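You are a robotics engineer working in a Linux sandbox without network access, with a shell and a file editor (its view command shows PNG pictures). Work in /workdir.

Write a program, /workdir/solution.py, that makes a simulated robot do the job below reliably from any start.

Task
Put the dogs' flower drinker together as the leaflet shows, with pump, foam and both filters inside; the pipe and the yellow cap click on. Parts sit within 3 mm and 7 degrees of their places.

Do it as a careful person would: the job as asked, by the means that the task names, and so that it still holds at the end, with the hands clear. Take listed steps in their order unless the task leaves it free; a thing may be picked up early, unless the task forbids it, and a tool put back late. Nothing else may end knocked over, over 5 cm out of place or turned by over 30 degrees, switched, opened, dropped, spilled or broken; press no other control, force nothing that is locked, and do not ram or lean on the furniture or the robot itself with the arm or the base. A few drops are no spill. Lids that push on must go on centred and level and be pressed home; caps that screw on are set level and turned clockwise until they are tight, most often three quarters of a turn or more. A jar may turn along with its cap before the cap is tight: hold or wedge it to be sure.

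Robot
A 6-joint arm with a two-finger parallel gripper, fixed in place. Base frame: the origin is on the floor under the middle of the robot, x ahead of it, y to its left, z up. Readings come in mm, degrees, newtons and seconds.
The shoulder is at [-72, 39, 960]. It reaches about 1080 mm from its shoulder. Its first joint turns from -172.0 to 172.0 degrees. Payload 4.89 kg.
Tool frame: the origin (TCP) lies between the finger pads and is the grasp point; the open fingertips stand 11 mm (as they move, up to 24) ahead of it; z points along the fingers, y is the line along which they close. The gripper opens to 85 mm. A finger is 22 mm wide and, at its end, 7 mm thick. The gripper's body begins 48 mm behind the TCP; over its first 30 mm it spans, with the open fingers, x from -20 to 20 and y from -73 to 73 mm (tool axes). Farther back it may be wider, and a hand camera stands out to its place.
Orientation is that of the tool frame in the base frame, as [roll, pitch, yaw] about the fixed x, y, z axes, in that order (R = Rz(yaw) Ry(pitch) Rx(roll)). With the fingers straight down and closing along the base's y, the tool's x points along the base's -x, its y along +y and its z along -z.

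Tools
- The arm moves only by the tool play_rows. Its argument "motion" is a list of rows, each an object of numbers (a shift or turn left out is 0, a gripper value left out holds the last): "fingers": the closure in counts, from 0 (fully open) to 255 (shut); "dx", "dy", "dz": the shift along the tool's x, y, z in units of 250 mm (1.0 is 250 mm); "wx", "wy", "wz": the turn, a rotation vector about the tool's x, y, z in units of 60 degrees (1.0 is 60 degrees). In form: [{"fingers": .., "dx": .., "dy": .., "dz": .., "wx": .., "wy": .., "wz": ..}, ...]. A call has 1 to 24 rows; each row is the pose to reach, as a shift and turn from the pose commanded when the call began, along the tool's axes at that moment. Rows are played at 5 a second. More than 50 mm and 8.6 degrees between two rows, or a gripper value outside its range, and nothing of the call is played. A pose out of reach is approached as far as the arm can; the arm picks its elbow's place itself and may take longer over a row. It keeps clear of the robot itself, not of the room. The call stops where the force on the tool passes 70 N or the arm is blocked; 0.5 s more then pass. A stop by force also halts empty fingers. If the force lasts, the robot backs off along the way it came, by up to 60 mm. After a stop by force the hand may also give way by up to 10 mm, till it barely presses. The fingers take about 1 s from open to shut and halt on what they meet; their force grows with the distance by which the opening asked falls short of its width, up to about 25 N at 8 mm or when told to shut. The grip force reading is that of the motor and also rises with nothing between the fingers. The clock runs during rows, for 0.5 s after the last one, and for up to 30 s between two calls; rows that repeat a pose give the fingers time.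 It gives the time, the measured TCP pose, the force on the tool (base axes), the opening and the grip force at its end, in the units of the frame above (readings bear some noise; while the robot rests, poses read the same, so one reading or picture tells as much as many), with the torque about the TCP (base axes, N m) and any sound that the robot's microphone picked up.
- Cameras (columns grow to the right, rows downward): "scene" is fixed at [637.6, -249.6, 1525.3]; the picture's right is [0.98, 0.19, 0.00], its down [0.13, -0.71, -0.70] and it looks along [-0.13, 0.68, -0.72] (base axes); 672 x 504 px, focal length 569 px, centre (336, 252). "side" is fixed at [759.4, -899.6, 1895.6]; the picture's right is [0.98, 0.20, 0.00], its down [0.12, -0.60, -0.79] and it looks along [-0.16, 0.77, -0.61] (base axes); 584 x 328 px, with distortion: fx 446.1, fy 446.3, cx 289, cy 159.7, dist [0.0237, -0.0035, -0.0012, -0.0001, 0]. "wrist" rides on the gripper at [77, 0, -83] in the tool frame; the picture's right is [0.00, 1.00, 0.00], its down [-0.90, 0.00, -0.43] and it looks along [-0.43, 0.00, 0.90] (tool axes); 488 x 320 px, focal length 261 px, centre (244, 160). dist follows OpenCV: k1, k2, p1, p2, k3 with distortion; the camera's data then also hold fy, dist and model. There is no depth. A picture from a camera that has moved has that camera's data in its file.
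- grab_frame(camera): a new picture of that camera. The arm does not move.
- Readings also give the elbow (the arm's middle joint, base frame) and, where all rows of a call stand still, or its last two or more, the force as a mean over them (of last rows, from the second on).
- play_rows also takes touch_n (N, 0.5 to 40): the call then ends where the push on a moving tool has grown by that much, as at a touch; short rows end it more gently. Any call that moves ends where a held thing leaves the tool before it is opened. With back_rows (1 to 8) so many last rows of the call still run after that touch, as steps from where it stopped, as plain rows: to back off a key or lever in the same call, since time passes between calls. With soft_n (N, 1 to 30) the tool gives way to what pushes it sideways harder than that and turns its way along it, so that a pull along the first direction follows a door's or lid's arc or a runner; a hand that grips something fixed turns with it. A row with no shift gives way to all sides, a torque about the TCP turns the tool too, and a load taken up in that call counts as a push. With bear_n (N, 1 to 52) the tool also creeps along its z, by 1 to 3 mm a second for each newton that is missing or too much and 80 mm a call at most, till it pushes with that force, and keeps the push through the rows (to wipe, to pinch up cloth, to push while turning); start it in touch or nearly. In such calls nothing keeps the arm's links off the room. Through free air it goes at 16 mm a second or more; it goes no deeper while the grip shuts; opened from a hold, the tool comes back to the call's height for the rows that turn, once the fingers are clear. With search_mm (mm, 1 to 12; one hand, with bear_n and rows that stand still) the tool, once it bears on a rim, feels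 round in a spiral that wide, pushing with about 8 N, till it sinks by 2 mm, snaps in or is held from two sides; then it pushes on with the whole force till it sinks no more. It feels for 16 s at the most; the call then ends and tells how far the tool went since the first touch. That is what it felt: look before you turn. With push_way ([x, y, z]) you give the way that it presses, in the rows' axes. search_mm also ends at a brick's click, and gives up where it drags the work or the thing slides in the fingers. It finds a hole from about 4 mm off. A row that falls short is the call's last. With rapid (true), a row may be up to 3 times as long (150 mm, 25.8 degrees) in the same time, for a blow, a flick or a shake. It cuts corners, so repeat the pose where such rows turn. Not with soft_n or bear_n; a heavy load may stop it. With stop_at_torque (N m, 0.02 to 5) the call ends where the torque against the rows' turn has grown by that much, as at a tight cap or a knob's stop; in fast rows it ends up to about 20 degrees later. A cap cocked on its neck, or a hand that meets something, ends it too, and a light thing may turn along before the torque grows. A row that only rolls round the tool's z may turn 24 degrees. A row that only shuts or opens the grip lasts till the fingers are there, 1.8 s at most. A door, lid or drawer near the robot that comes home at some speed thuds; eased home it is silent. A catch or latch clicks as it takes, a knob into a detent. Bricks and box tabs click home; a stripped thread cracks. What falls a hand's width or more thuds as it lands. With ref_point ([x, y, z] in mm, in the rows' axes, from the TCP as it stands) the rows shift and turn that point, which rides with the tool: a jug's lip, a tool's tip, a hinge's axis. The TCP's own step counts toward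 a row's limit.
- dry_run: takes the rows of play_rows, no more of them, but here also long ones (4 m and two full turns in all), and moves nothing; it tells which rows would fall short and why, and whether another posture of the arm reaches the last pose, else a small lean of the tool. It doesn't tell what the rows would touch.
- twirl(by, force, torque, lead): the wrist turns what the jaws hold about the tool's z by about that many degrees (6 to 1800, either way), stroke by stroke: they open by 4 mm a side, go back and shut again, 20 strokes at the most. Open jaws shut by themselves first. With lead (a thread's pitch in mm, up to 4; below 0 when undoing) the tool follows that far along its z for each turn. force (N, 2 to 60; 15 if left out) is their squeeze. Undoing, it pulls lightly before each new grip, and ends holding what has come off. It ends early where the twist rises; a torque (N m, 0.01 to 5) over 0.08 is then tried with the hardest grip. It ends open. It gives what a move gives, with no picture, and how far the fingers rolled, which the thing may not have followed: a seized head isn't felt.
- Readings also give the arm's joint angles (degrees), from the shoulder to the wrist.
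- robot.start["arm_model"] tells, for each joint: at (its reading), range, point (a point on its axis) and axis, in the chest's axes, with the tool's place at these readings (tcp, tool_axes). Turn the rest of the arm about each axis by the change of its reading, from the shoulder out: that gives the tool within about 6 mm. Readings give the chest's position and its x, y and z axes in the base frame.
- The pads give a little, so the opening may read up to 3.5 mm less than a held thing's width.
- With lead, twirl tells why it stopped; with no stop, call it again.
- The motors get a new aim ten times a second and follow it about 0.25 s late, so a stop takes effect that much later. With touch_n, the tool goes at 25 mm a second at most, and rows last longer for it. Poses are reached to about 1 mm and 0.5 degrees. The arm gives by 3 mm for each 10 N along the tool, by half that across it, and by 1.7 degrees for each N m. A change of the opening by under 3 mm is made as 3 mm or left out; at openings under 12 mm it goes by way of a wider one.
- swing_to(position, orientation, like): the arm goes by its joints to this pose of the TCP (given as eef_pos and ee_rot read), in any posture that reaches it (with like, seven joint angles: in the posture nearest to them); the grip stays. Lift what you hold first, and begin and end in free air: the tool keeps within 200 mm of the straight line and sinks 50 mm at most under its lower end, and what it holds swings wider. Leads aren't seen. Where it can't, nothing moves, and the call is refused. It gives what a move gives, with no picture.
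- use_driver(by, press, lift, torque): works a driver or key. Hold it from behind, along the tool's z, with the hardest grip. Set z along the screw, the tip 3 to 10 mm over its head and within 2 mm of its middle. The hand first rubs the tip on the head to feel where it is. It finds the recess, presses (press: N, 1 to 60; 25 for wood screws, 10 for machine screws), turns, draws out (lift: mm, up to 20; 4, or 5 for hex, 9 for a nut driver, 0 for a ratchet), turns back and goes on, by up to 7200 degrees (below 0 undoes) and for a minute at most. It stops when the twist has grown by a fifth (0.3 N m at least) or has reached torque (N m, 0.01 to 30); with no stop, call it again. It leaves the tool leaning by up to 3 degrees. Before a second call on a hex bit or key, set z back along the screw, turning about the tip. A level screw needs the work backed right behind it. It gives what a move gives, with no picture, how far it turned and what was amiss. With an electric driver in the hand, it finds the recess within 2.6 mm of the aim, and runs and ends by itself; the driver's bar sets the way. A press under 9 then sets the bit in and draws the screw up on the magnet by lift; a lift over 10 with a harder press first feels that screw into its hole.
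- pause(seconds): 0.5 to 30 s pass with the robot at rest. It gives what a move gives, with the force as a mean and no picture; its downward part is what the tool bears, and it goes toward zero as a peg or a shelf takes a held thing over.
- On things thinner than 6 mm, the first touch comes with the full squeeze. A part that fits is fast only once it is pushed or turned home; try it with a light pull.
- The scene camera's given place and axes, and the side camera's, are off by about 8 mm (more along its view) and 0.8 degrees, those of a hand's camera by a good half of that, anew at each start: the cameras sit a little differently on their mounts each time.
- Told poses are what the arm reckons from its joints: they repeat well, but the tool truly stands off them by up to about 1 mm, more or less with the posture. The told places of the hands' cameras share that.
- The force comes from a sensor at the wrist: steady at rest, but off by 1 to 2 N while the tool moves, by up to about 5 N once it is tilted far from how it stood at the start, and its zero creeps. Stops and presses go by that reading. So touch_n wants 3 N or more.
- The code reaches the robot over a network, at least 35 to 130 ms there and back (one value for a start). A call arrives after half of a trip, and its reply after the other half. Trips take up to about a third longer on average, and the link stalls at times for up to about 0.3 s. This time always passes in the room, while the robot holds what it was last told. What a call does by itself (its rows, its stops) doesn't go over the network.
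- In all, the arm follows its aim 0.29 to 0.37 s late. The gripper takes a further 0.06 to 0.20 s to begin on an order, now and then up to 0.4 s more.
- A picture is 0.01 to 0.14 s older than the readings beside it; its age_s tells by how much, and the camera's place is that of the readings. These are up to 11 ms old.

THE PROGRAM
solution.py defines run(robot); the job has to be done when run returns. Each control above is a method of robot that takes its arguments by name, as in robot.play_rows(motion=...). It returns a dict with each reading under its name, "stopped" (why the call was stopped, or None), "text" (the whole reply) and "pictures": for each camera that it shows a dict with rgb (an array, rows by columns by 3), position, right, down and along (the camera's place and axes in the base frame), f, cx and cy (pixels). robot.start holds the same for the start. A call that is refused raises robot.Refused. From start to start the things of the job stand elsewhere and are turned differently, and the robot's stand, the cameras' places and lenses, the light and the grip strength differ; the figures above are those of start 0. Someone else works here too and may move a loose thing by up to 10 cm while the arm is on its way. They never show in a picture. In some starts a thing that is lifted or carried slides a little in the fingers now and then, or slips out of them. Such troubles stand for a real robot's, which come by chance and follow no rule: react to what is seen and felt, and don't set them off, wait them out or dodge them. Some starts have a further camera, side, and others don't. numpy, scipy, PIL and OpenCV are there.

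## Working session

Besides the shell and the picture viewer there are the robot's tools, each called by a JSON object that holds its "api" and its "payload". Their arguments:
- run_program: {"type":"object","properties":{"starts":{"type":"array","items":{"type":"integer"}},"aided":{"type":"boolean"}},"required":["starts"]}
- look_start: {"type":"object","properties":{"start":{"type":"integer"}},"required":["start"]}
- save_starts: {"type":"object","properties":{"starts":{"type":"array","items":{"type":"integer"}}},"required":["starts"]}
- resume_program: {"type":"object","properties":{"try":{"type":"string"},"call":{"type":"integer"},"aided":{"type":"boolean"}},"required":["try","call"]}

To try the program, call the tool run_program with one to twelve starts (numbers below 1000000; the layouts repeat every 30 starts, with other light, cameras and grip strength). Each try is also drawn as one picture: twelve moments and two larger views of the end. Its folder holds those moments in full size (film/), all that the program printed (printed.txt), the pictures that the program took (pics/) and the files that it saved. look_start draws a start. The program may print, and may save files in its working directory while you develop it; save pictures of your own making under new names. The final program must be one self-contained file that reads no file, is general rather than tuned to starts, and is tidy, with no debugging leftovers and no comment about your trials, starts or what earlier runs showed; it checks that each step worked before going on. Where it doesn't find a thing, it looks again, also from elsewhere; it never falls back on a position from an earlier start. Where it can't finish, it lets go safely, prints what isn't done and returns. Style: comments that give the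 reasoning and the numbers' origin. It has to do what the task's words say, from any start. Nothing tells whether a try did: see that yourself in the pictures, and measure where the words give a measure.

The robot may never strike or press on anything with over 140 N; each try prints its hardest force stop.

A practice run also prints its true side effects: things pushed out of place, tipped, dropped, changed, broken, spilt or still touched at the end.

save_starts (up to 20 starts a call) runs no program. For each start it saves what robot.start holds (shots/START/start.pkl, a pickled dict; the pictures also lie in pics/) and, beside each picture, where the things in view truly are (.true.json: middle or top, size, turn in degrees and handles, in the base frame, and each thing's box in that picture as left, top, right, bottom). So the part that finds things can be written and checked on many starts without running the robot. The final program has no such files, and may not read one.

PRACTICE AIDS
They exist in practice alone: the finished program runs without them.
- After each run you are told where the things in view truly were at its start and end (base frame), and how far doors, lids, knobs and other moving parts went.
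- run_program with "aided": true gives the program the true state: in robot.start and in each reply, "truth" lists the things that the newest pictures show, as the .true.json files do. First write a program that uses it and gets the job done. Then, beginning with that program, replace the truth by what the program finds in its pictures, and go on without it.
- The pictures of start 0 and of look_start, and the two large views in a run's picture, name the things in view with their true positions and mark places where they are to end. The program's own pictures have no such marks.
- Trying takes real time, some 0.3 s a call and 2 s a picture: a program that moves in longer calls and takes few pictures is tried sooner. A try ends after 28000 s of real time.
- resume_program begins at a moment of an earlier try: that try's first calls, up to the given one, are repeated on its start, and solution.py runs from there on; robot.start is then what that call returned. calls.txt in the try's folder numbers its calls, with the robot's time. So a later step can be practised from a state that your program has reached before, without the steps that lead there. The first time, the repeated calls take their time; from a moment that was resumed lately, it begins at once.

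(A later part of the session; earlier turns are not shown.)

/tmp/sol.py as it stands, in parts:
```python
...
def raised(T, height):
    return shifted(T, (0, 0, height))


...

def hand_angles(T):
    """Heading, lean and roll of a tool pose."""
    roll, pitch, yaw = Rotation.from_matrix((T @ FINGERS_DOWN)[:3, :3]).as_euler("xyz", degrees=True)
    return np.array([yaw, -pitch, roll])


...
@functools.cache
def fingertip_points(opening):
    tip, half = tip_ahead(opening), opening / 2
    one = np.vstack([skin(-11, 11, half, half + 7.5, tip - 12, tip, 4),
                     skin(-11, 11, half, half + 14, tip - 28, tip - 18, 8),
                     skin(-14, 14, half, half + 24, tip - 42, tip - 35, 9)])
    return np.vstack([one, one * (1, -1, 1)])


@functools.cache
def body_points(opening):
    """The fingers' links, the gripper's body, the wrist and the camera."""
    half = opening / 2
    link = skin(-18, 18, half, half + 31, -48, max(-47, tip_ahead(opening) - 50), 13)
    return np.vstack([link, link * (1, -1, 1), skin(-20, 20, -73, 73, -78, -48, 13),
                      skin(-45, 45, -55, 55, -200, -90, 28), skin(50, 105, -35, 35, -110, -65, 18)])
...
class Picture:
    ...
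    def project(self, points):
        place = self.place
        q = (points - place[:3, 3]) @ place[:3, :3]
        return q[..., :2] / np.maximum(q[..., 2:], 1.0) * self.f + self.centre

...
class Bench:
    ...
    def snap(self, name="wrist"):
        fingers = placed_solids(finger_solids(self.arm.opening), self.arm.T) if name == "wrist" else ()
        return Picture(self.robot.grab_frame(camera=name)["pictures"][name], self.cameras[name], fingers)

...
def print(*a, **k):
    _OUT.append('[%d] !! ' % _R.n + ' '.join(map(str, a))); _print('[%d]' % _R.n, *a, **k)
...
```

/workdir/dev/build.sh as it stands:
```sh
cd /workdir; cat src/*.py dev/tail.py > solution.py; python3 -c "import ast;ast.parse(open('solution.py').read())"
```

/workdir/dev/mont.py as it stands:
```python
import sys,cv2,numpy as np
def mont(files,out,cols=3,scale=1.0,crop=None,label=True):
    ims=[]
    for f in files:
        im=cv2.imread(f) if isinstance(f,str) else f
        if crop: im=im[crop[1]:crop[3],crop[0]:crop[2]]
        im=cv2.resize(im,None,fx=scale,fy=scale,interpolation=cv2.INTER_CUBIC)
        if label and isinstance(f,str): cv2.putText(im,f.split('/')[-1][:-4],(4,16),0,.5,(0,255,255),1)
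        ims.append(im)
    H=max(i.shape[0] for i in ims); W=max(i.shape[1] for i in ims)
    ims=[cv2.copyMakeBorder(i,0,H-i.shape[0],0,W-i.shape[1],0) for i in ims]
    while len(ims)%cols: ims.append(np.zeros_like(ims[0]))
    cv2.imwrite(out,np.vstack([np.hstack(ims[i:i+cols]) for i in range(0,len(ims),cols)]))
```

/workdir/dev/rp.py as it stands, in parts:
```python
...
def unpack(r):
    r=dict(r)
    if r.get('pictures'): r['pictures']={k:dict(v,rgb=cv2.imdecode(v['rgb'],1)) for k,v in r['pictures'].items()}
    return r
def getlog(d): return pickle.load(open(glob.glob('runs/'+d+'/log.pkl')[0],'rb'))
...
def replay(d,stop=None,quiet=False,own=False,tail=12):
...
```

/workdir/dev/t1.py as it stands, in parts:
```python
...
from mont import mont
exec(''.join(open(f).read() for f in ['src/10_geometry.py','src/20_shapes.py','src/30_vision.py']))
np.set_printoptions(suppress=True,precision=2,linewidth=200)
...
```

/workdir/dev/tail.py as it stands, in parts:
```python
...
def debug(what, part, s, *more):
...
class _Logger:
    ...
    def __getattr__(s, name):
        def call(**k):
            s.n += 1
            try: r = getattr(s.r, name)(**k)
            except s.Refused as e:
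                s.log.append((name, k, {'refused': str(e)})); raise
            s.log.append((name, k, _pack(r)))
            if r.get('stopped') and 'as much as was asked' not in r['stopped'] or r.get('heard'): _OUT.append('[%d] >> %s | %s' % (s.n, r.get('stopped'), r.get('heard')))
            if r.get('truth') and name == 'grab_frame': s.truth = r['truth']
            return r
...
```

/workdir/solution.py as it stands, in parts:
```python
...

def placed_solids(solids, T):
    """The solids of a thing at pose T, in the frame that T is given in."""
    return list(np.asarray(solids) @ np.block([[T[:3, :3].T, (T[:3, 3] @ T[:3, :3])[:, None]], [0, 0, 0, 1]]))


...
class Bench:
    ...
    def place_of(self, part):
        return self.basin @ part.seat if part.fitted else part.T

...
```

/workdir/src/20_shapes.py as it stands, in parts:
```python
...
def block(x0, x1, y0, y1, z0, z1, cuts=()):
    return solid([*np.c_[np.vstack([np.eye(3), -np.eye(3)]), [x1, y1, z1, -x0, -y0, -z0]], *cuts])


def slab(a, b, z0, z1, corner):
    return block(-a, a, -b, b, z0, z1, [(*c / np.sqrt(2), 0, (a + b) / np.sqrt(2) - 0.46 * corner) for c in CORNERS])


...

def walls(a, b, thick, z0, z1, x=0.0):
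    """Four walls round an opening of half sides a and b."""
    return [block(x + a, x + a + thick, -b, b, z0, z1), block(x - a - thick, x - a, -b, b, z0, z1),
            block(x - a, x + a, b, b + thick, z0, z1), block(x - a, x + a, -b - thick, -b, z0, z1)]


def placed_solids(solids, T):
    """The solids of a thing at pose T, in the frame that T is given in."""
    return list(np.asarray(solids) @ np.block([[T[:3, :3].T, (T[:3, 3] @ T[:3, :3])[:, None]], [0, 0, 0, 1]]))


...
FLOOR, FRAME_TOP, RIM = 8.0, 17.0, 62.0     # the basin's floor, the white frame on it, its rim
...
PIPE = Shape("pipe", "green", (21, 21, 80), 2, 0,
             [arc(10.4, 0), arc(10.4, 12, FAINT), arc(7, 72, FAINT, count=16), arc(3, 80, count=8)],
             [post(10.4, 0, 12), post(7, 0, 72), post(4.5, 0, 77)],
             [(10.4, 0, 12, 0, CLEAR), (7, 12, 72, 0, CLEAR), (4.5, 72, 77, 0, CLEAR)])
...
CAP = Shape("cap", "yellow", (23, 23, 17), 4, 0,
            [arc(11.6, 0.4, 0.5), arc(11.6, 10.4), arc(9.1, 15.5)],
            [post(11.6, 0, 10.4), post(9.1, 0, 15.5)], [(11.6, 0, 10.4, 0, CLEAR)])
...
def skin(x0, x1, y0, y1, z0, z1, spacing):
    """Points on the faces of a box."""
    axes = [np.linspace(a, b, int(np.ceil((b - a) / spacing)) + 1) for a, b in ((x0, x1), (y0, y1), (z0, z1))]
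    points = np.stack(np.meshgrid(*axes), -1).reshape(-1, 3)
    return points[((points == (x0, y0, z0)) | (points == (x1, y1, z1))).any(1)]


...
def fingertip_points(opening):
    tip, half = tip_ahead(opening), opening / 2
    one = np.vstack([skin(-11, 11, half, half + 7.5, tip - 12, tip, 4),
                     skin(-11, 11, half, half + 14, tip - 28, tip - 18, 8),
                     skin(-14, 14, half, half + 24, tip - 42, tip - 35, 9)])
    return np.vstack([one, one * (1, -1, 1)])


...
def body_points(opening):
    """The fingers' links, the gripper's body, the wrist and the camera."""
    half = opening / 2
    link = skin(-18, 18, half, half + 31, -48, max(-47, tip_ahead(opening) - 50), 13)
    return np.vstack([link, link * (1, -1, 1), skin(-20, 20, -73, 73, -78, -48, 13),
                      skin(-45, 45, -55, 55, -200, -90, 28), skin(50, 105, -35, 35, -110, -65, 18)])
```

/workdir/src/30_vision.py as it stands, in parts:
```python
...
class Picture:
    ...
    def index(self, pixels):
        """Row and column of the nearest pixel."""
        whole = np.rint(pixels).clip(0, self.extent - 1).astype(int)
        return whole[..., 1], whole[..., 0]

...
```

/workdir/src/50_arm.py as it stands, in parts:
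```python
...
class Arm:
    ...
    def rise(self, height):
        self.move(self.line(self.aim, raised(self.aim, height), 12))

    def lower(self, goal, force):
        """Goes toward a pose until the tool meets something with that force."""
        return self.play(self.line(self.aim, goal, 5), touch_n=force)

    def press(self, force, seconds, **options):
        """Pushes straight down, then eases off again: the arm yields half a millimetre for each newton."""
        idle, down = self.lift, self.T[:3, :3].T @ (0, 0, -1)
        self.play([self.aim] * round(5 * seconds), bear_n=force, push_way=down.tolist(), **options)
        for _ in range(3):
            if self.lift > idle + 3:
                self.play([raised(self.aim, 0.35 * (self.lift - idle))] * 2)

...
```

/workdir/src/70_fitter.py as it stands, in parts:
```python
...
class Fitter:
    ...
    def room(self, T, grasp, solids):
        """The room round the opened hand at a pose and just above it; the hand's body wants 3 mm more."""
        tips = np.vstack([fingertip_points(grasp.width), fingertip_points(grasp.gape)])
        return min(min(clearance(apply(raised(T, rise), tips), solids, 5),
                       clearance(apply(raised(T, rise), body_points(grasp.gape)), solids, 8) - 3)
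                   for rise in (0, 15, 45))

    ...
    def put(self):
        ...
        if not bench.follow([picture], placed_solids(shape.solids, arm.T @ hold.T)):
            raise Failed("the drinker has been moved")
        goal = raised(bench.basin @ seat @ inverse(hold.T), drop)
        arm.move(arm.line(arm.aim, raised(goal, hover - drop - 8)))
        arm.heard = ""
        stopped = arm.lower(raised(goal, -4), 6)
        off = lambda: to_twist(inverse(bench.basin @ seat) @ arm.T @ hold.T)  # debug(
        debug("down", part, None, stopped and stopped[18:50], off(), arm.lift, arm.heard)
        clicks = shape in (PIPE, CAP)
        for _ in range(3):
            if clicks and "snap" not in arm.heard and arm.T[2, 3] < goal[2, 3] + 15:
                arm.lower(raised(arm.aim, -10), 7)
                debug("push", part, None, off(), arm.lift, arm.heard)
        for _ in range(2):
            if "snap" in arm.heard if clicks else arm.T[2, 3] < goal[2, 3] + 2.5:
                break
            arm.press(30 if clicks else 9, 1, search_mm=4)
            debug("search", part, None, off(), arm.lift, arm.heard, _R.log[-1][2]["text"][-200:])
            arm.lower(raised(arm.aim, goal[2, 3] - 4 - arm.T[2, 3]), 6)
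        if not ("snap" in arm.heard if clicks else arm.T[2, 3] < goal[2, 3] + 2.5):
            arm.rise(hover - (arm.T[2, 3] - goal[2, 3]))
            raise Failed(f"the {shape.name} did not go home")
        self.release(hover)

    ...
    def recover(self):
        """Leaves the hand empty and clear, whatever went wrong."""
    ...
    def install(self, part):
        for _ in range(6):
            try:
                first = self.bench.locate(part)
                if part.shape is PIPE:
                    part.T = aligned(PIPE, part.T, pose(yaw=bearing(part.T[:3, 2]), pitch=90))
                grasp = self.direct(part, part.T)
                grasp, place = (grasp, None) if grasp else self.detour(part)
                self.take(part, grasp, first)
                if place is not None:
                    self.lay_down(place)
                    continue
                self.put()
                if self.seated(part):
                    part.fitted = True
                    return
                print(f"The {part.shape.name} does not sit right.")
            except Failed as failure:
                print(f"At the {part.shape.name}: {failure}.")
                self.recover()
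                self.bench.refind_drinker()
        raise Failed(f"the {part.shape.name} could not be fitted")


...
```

```bash
cd /workdir && export OMP_NUM_THREADS=1; python3 - <<'E'
import sys; sys.path[:0]=['dev']
from rp import *
g=replay('012_start3',stop=70,own=True,tail=1)
L=getlog('012_start3')
print(g['hand_angles'](g['goal']),g['goal'][:3,3],L[69][2]['eef_pos'],g['grasp'].width,g['grasp'].gape)
b=g['bench']
print(b.table, [t[:3,3] for t in b.trays])
print(g['apply'](g['goal'],g['fingertip_points'](g['grasp'].gape))[:,2].min(), g['apply'](g['goal'],g['body_points'](g['grasp'].gape))[:,2].min())
ims=[unpack(L[i][2])['pictures']['wrist']['rgb'][...,::-1].copy() for i in (65,67,71) if L[i][0]=='grab_frame']
mont(ims+['runs/012_start3/film/'+f for f in sorted(__import__('os').listdir('runs/012_start3/film'))[5:9]],'v/a.png',3)
E
```

```text
[69] At the pipe: the fingers met something at the pipe.
-> End('end')
[69] !! At the pipe: the fingers met something at the pipe.Traceback (most recent call last):
  File "<stdin>", line 5, in <module>
KeyError: 'goal'
```

View /workdir/v/a.png

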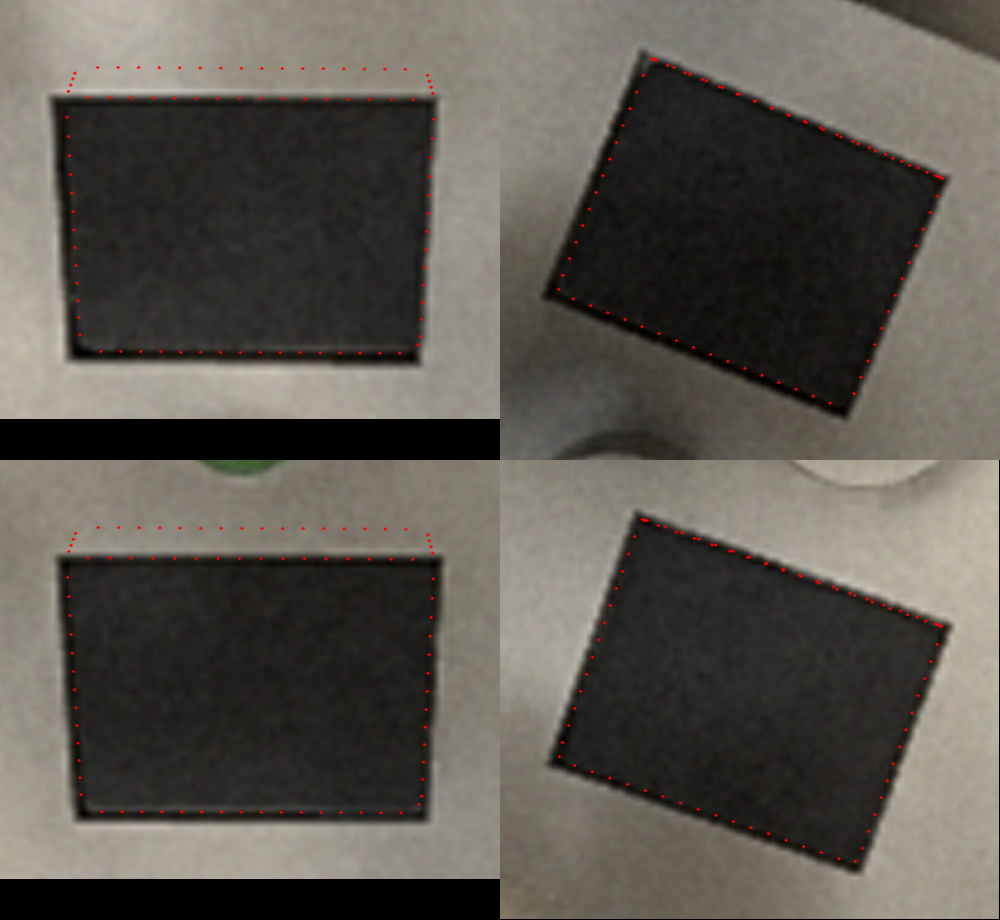

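```bash
cd /workdir && export OMP_NUM_THREADS=1; python3 - <<'E'
import sys; sys.path[:0]=['dev']
from rp import *
g=replay('012_start3',stop=69,own=True,tail=1)
L=getlog('012_start3')
print(g['hand_angles'](g['goal']),g['goal'][:3,3],L[69][2]['eef_pos'],g['grasp'].width,g['grasp'].gape)
b=g['bench']
print(b.table, [t[:3,3] for t in b.trays])
print(g['apply'](g['goal'],g['fingertip_points'](g['grasp'].gape))[:,2].min(), g['apply'](g['goal'],g['body_points'](g['grasp'].gape))[:,2].min())
ims=[]
for i in (65,67):
    p=g['Picture'](unpack(L[i][2])['pictures']['wrist'],b.cameras['wrist'])
    im=p.rgb[...,::-1].astype(np.uint8).copy(); im=cv2.resize(im,None,fx=2,fy=2)
    for P,c in ((g['fingertip_points'](g['grasp'].gape),(0,0,255)),):
        for a in p.project(g['apply'](g['goal'],P)): cv2.circle(im,tuple((a*2).astype(int)),1,c,-1)
    ims.append(im)
mont(ims,'v/a.png',1)
E
```

```text
-> End('end')
[67] settle pipe m0.96 s0.96 c0.90 v1.00 at [355.8 510.4 752.5] err [0.8 1.4 0.5] tilt 93/93 free 0.96 [-0.6  0.  -0.1  0.  -0.9 -0. ] True
[-50.2 -48.2   0. ] [372.8 490.1 770.7] [372.4, 489.9, 773.0] 14 24.0
739.6687508602515 [array([736. , 195.9, 739.8]), array([343.2, 584.2, 739.7])]
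746.3589284255693 774.4649677859909
```

View /workdir/v/a.png

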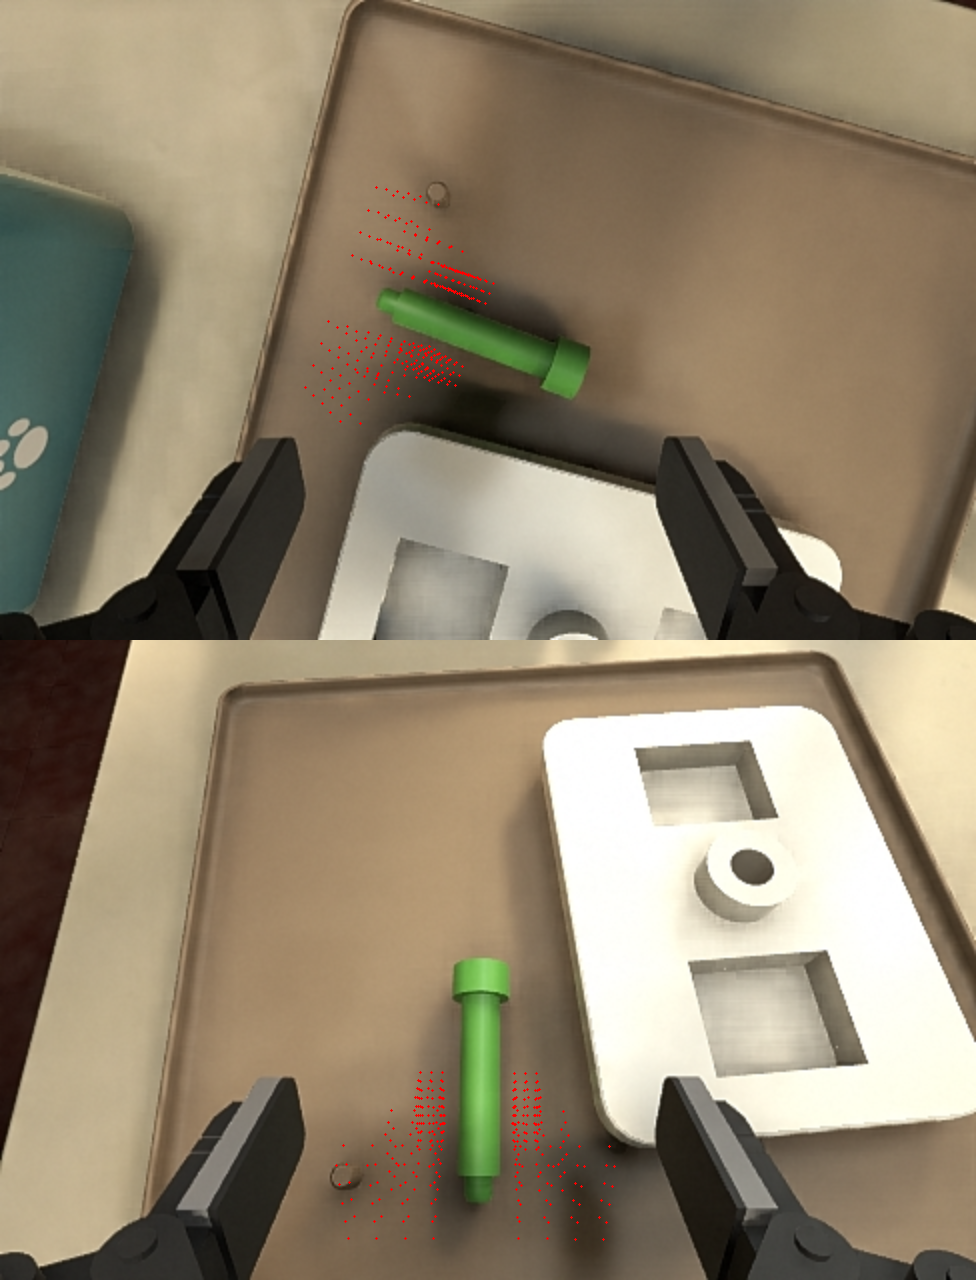

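```bash
cd /workdir && export OMP_NUM_THREADS=1; python3 - <<'E'
import sys; sys.path[:0]=['dev']
from rp import *
g=replay('012_start3',stop=69,own=True,tail=1)
b=g['bench']; goal=g['goal']; ap=g['apply']
for name,P in (('tips',g['fingertip_points'](24.0)),('body',g['body_points'](24.0))):
    W=ap(goal,P)
    for part in b.parts:
        T=b.place_of(part)
        if T is None: continue
        S=g['placed_solids'](part.shape.solids,T)
        d=np.min([(s[:,:3]@W.T-s[:,3:]).max(0) for s in S],0)
        if d.min()<30: print(name,part.shape.name,d.min().round(1),P[d.argmin()])
    d=np.min([(s[:,:3]@W.T-s[:,3:]).max(0) for s in b.rims],0); print(name,'rims',d.min(),P[d.argmin()])
print(ap(b.trays[1],(91,-90,16)))
E
cat > /tmp/probe.py <<'E'
import numpy as np
from scipy.spatial.transform import Rotation
def run(robot):
    r=robot.start
    def go(dz):
        nonlocal r
        R=Rotation.from_euler('xyz',r['ee_rot'],degrees=True).as_matrix()
        v=R.T@np.array([0,0,dz])/250
        r=robot.play_rows(motion=[dict(dx=v[0]*k,dy=v[1]*k,dz=v[2]*k) for k in (.5,1,1,1,1)])
        F=np.array(r['contact_force']); M=np.array(r['ft_torque'])
        print(r['eef_pos'],F,M,'tool F',(R.T@F).round(1),'tool M',(R.T@M).round(2),r['stopped'])
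    for dz in (0,-1,-1,-1,-1,-1,-1,20): go(dz)
E
cp /tmp/probe.py solution.py
```

```text
-> End('end')
[67] settle pipe m0.96 s0.96 c0.90 v1.00 at [355.8 510.4 752.5] err [0.8 1.4 0.5] tilt 93/93 free 0.96 [-0.6  0.  -0.1  0.  -0.9 -0. ] True
tips pipe 5.1 [-11.   12.   16.2]
tips pan 13.6 [11.  26.   6.2]
tips rims 11.78326784181661 [-14.  -36.  -10.8]
body basin 11.9 [-45.  55. -90.]
body pipe 23.4 [-18.   12.  -25.8]
body pan 24.3 [ -6.   32.7 -25.8]
body rims 19.790373691664392 [-18.  -43.  -25.8]
[343.8 456.2 755.7]
```

{"api": "resume_program", "payload": {"try": "012_start3", "call": 69}}

```text
start 3: the program ran to its end; ended at 150 s after 8 calls; force stops 0; side effects: none; picture: runs/013_start3/film.png
truly, at the start (base frame, mm): drinker basin middle [555.0, 416.0, 771.0], turned -138.0 degrees; drinker pump middle [248.0, 602.0, 764.0], turned -171.0 degrees; filter foam middle [312.0, 466.0, 759.0], turned -99.0 degrees; filter pan middle [385.0, 626.0, 760.0], turned -45.0 degrees; charcoal filter middle [712.0, 177.0, 751.0], turned -136.0 degrees; charcoal filter middle [628.0, 137.0, 751.0], turned 51.0 degrees; drinking deck middle [796.0, 240.0, 755.0], turned -53.0 degrees; daisy ring middle [745.0, 108.0, 751.0], turned -53.0 degrees; riser pipe middle [393.0, 455.0, 753.0], turned -129.0 degrees; spout cap middle [660.0, 241.0, 752.0], turned -16.0 degrees; drinker parts tray middle [736.0, 195.0, 746.0], turned -53.0 degrees
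truly, at the end (base frame, mm): drinker basin middle [555.0, 416.0, 771.0], turned -138.0 degrees; drinker pump middle [560.0, 421.0, 768.0], turned -138.0 degrees; filter foam middle [597.0, 454.0, 763.0], turned -138.0 degrees; filter pan middle [385.0, 626.0, 760.0], turned -45.0 degrees; charcoal filter middle [712.0, 177.0, 751.0], turned -136.0 degrees; charcoal filter middle [628.0, 137.0, 751.0], turned 51.0 degrees; drinking deck middle [796.0, 240.0, 755.0], turned -53.0 degrees; daisy ring middle [745.0, 108.0, 751.0], turned -53.0 degrees; riser pipe middle [355.0, 509.0, 752.0], turned 33.0 degrees; spout cap middle [660.0, 241.0, 752.0], turned -16.0 degrees; drinker parts tray middle [343.0, 584.0, 748.0], turned -45.0 degrees; drinker leaflet middle [674.0, 685.0, 873.0], turned -45.0 degrees; teal t-shirt middle [132.0, 835.0, 786.0], its own corners (two of the hem, then the upper outer ends) [[172.0, 734.0, 742.0], [162.0, 770.0, 741.0], [229.0, 794.0, 770.0], [219.0, 784.0, 744.0]], the middle of its top edge [106.0, 891.0, 819.0], 13% lying open
[372.6, 490.1, 773.4] [-0.4 -0.2 -1.2] [ 0.04  0.05 -0.06] tool F [-0.8 -0.4  0.9] tool M [-0.04  0.06  0.05] None
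[372.7, 490.1, 772.4] [-0.3 -0.2  0.4] [-0.07 -0.04 -0.04] tool F [ 0.3 -0.4 -0.2] tool M [-0.02 -0.08  0.04] None
[372.8, 490.1, 771.9] [-0.6 -0.1  1.6] [-0.17 -0.17 -0.05] tool F [ 1.4 -0.5 -0.8] tool M [-0.05 -0.24  0.02] None
[372.9, 489.8, 772.0] [-0.9  0.2  2.2] [-0.22 -0.22 -0.06] tool F [ 2.1 -0.6 -0.9] tool M [-0.06 -0.31  0.02] None
[372.7, 490.0, 771.1] [-1.   0.4  3.8] [-0.34 -0.37 -0.03] tool F [ 3.4 -0.5 -1.9] tool M [-0.07 -0.5  -0.03] None
[372.8, 490.3, 770.2] [-1.8  0.6  4.9] [-0.43 -0.48 -0.08] tool F [ 4.7 -1.  -2.1] tool M [-0.12 -0.64 -0.02] None
[373.0, 490.5, 770.0] [-2.2  0.8  5.5] [-0.5  -0.52 -0.1 ] tool F [ 5.4 -1.1 -2.3] tool M [-0.13 -0.72  0.  ] None
[372.9, 489.8, 787.4] [ 0.  -0.5 -1.5] [ 0.1   0.12 -0.05] tool F [-1.4 -0.3  0.7] tool M [-0.02  0.15  0.06] None
```

```bash
cd /workdir && cat > dev/ed.py <<'E'
def sub(f,a,b,n=1):
    s=open(f).read(); assert s.count(a)>=1,(f,a); open(f,'w').write(s.replace(a,b) if n==0 else s.replace(a,b,n))
S,V,A,B,F='src/20_shapes.py','src/30_vision.py','src/50_arm.py','src/60_bench.py','src/70_fitter.py'
E
python3 - <<'E'
import sys; sys.path[:0]=['dev']
from ed import *
sub(S,'''def walls(a, b, thick, z0, z1, x=0.0):
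    """Four walls round an opening of half sides a and b."""
    return [block(x + a, x + a + thick, -b, b, z0, z1), block(x - a - thick, x - a, -b, b, z0, z1),
            block(x - a, x + a, b, b + thick, z0, z1), block(x - a, x + a, -b - thick, -b, z0, z1)]''','''def walls(a, b, thick, z0, z1):
    """Four walls round an opening of half sides a and b."""
    A, B = a + thick, b + thick
    return [block(a, A, -B, B, z0, z1), block(-A, -a, -B, B, z0, z1),
            block(-a, a, b, B, z0, z1), block(-a, a, -B, -b, z0, z1)]''')
sub(S,"skin(-45, 45, -55, 55, -200, -90, 28)","skin(-50, 50, -55, 55, -200, -88, 19)")
sub(F,'''        tips = np.vstack([fingertip_points(grasp.width), fingertip_points(grasp.gape)])
''','''        tips = np.vstack([fingertip_points(grasp.width), fingertip_points(grasp.gape)])
        filled = solids + placed_solids([slab(90, 65, 0, RIM, 16)], self.bench.basin)   # only fingers go into the basin
''')
sub(F,"body_points(grasp.gape)), solids, 8) - 3)","body_points(grasp.gape)), filled, 8) - 3)")
s=open(F).read()
a=s.index('        clicks = shape in (PIPE, CAP)'); b=s.index('            arm.rise(hover - (arm.T')
s=s[:a]+'''        clicks = shape in (PIPE, CAP)
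        home = lambda: "snap" in arm.heard if clicks else arm.T[2, 3] < goal[2, 3] + 2.5
        for force in (16, 22, 28, 32):
            if home():
                break
            if arm.T[2, 3] > goal[2, 3] + 3:
                arm.press(9, 1, search_mm=4)
                debug("search", part, None, off(), arm.lift, arm.heard)
                arm.lower(raised(arm.aim, goal[2, 3] - 4 - arm.T[2, 3]), 6)
            else:
                arm.lower(raised(arm.aim, -force / 2), force)
                debug("push", part, None, off(), arm.lift, arm.heard)
        if not home():
'''+s[b:]
open(F,'w').write(s)
sub(F,'''        for _ in range(6):
            try:
''','''        for _ in range(8):
            grasp = None
            try:
''')
sub(F,'''                self.recover()
''','''                if grasp:
                    grasp.cost += 12
                self.recover()
''')
sub('dev/tail.py',"'as much as was asked' not in r['stopped'] or r.get('heard')","'as much as was asked' not in r['stopped'] and 'it sank' not in r['stopped'] or r.get('heard') and r['heard'] != 'snap'")
E
sh dev/build.sh
```

```text
(no output)
```

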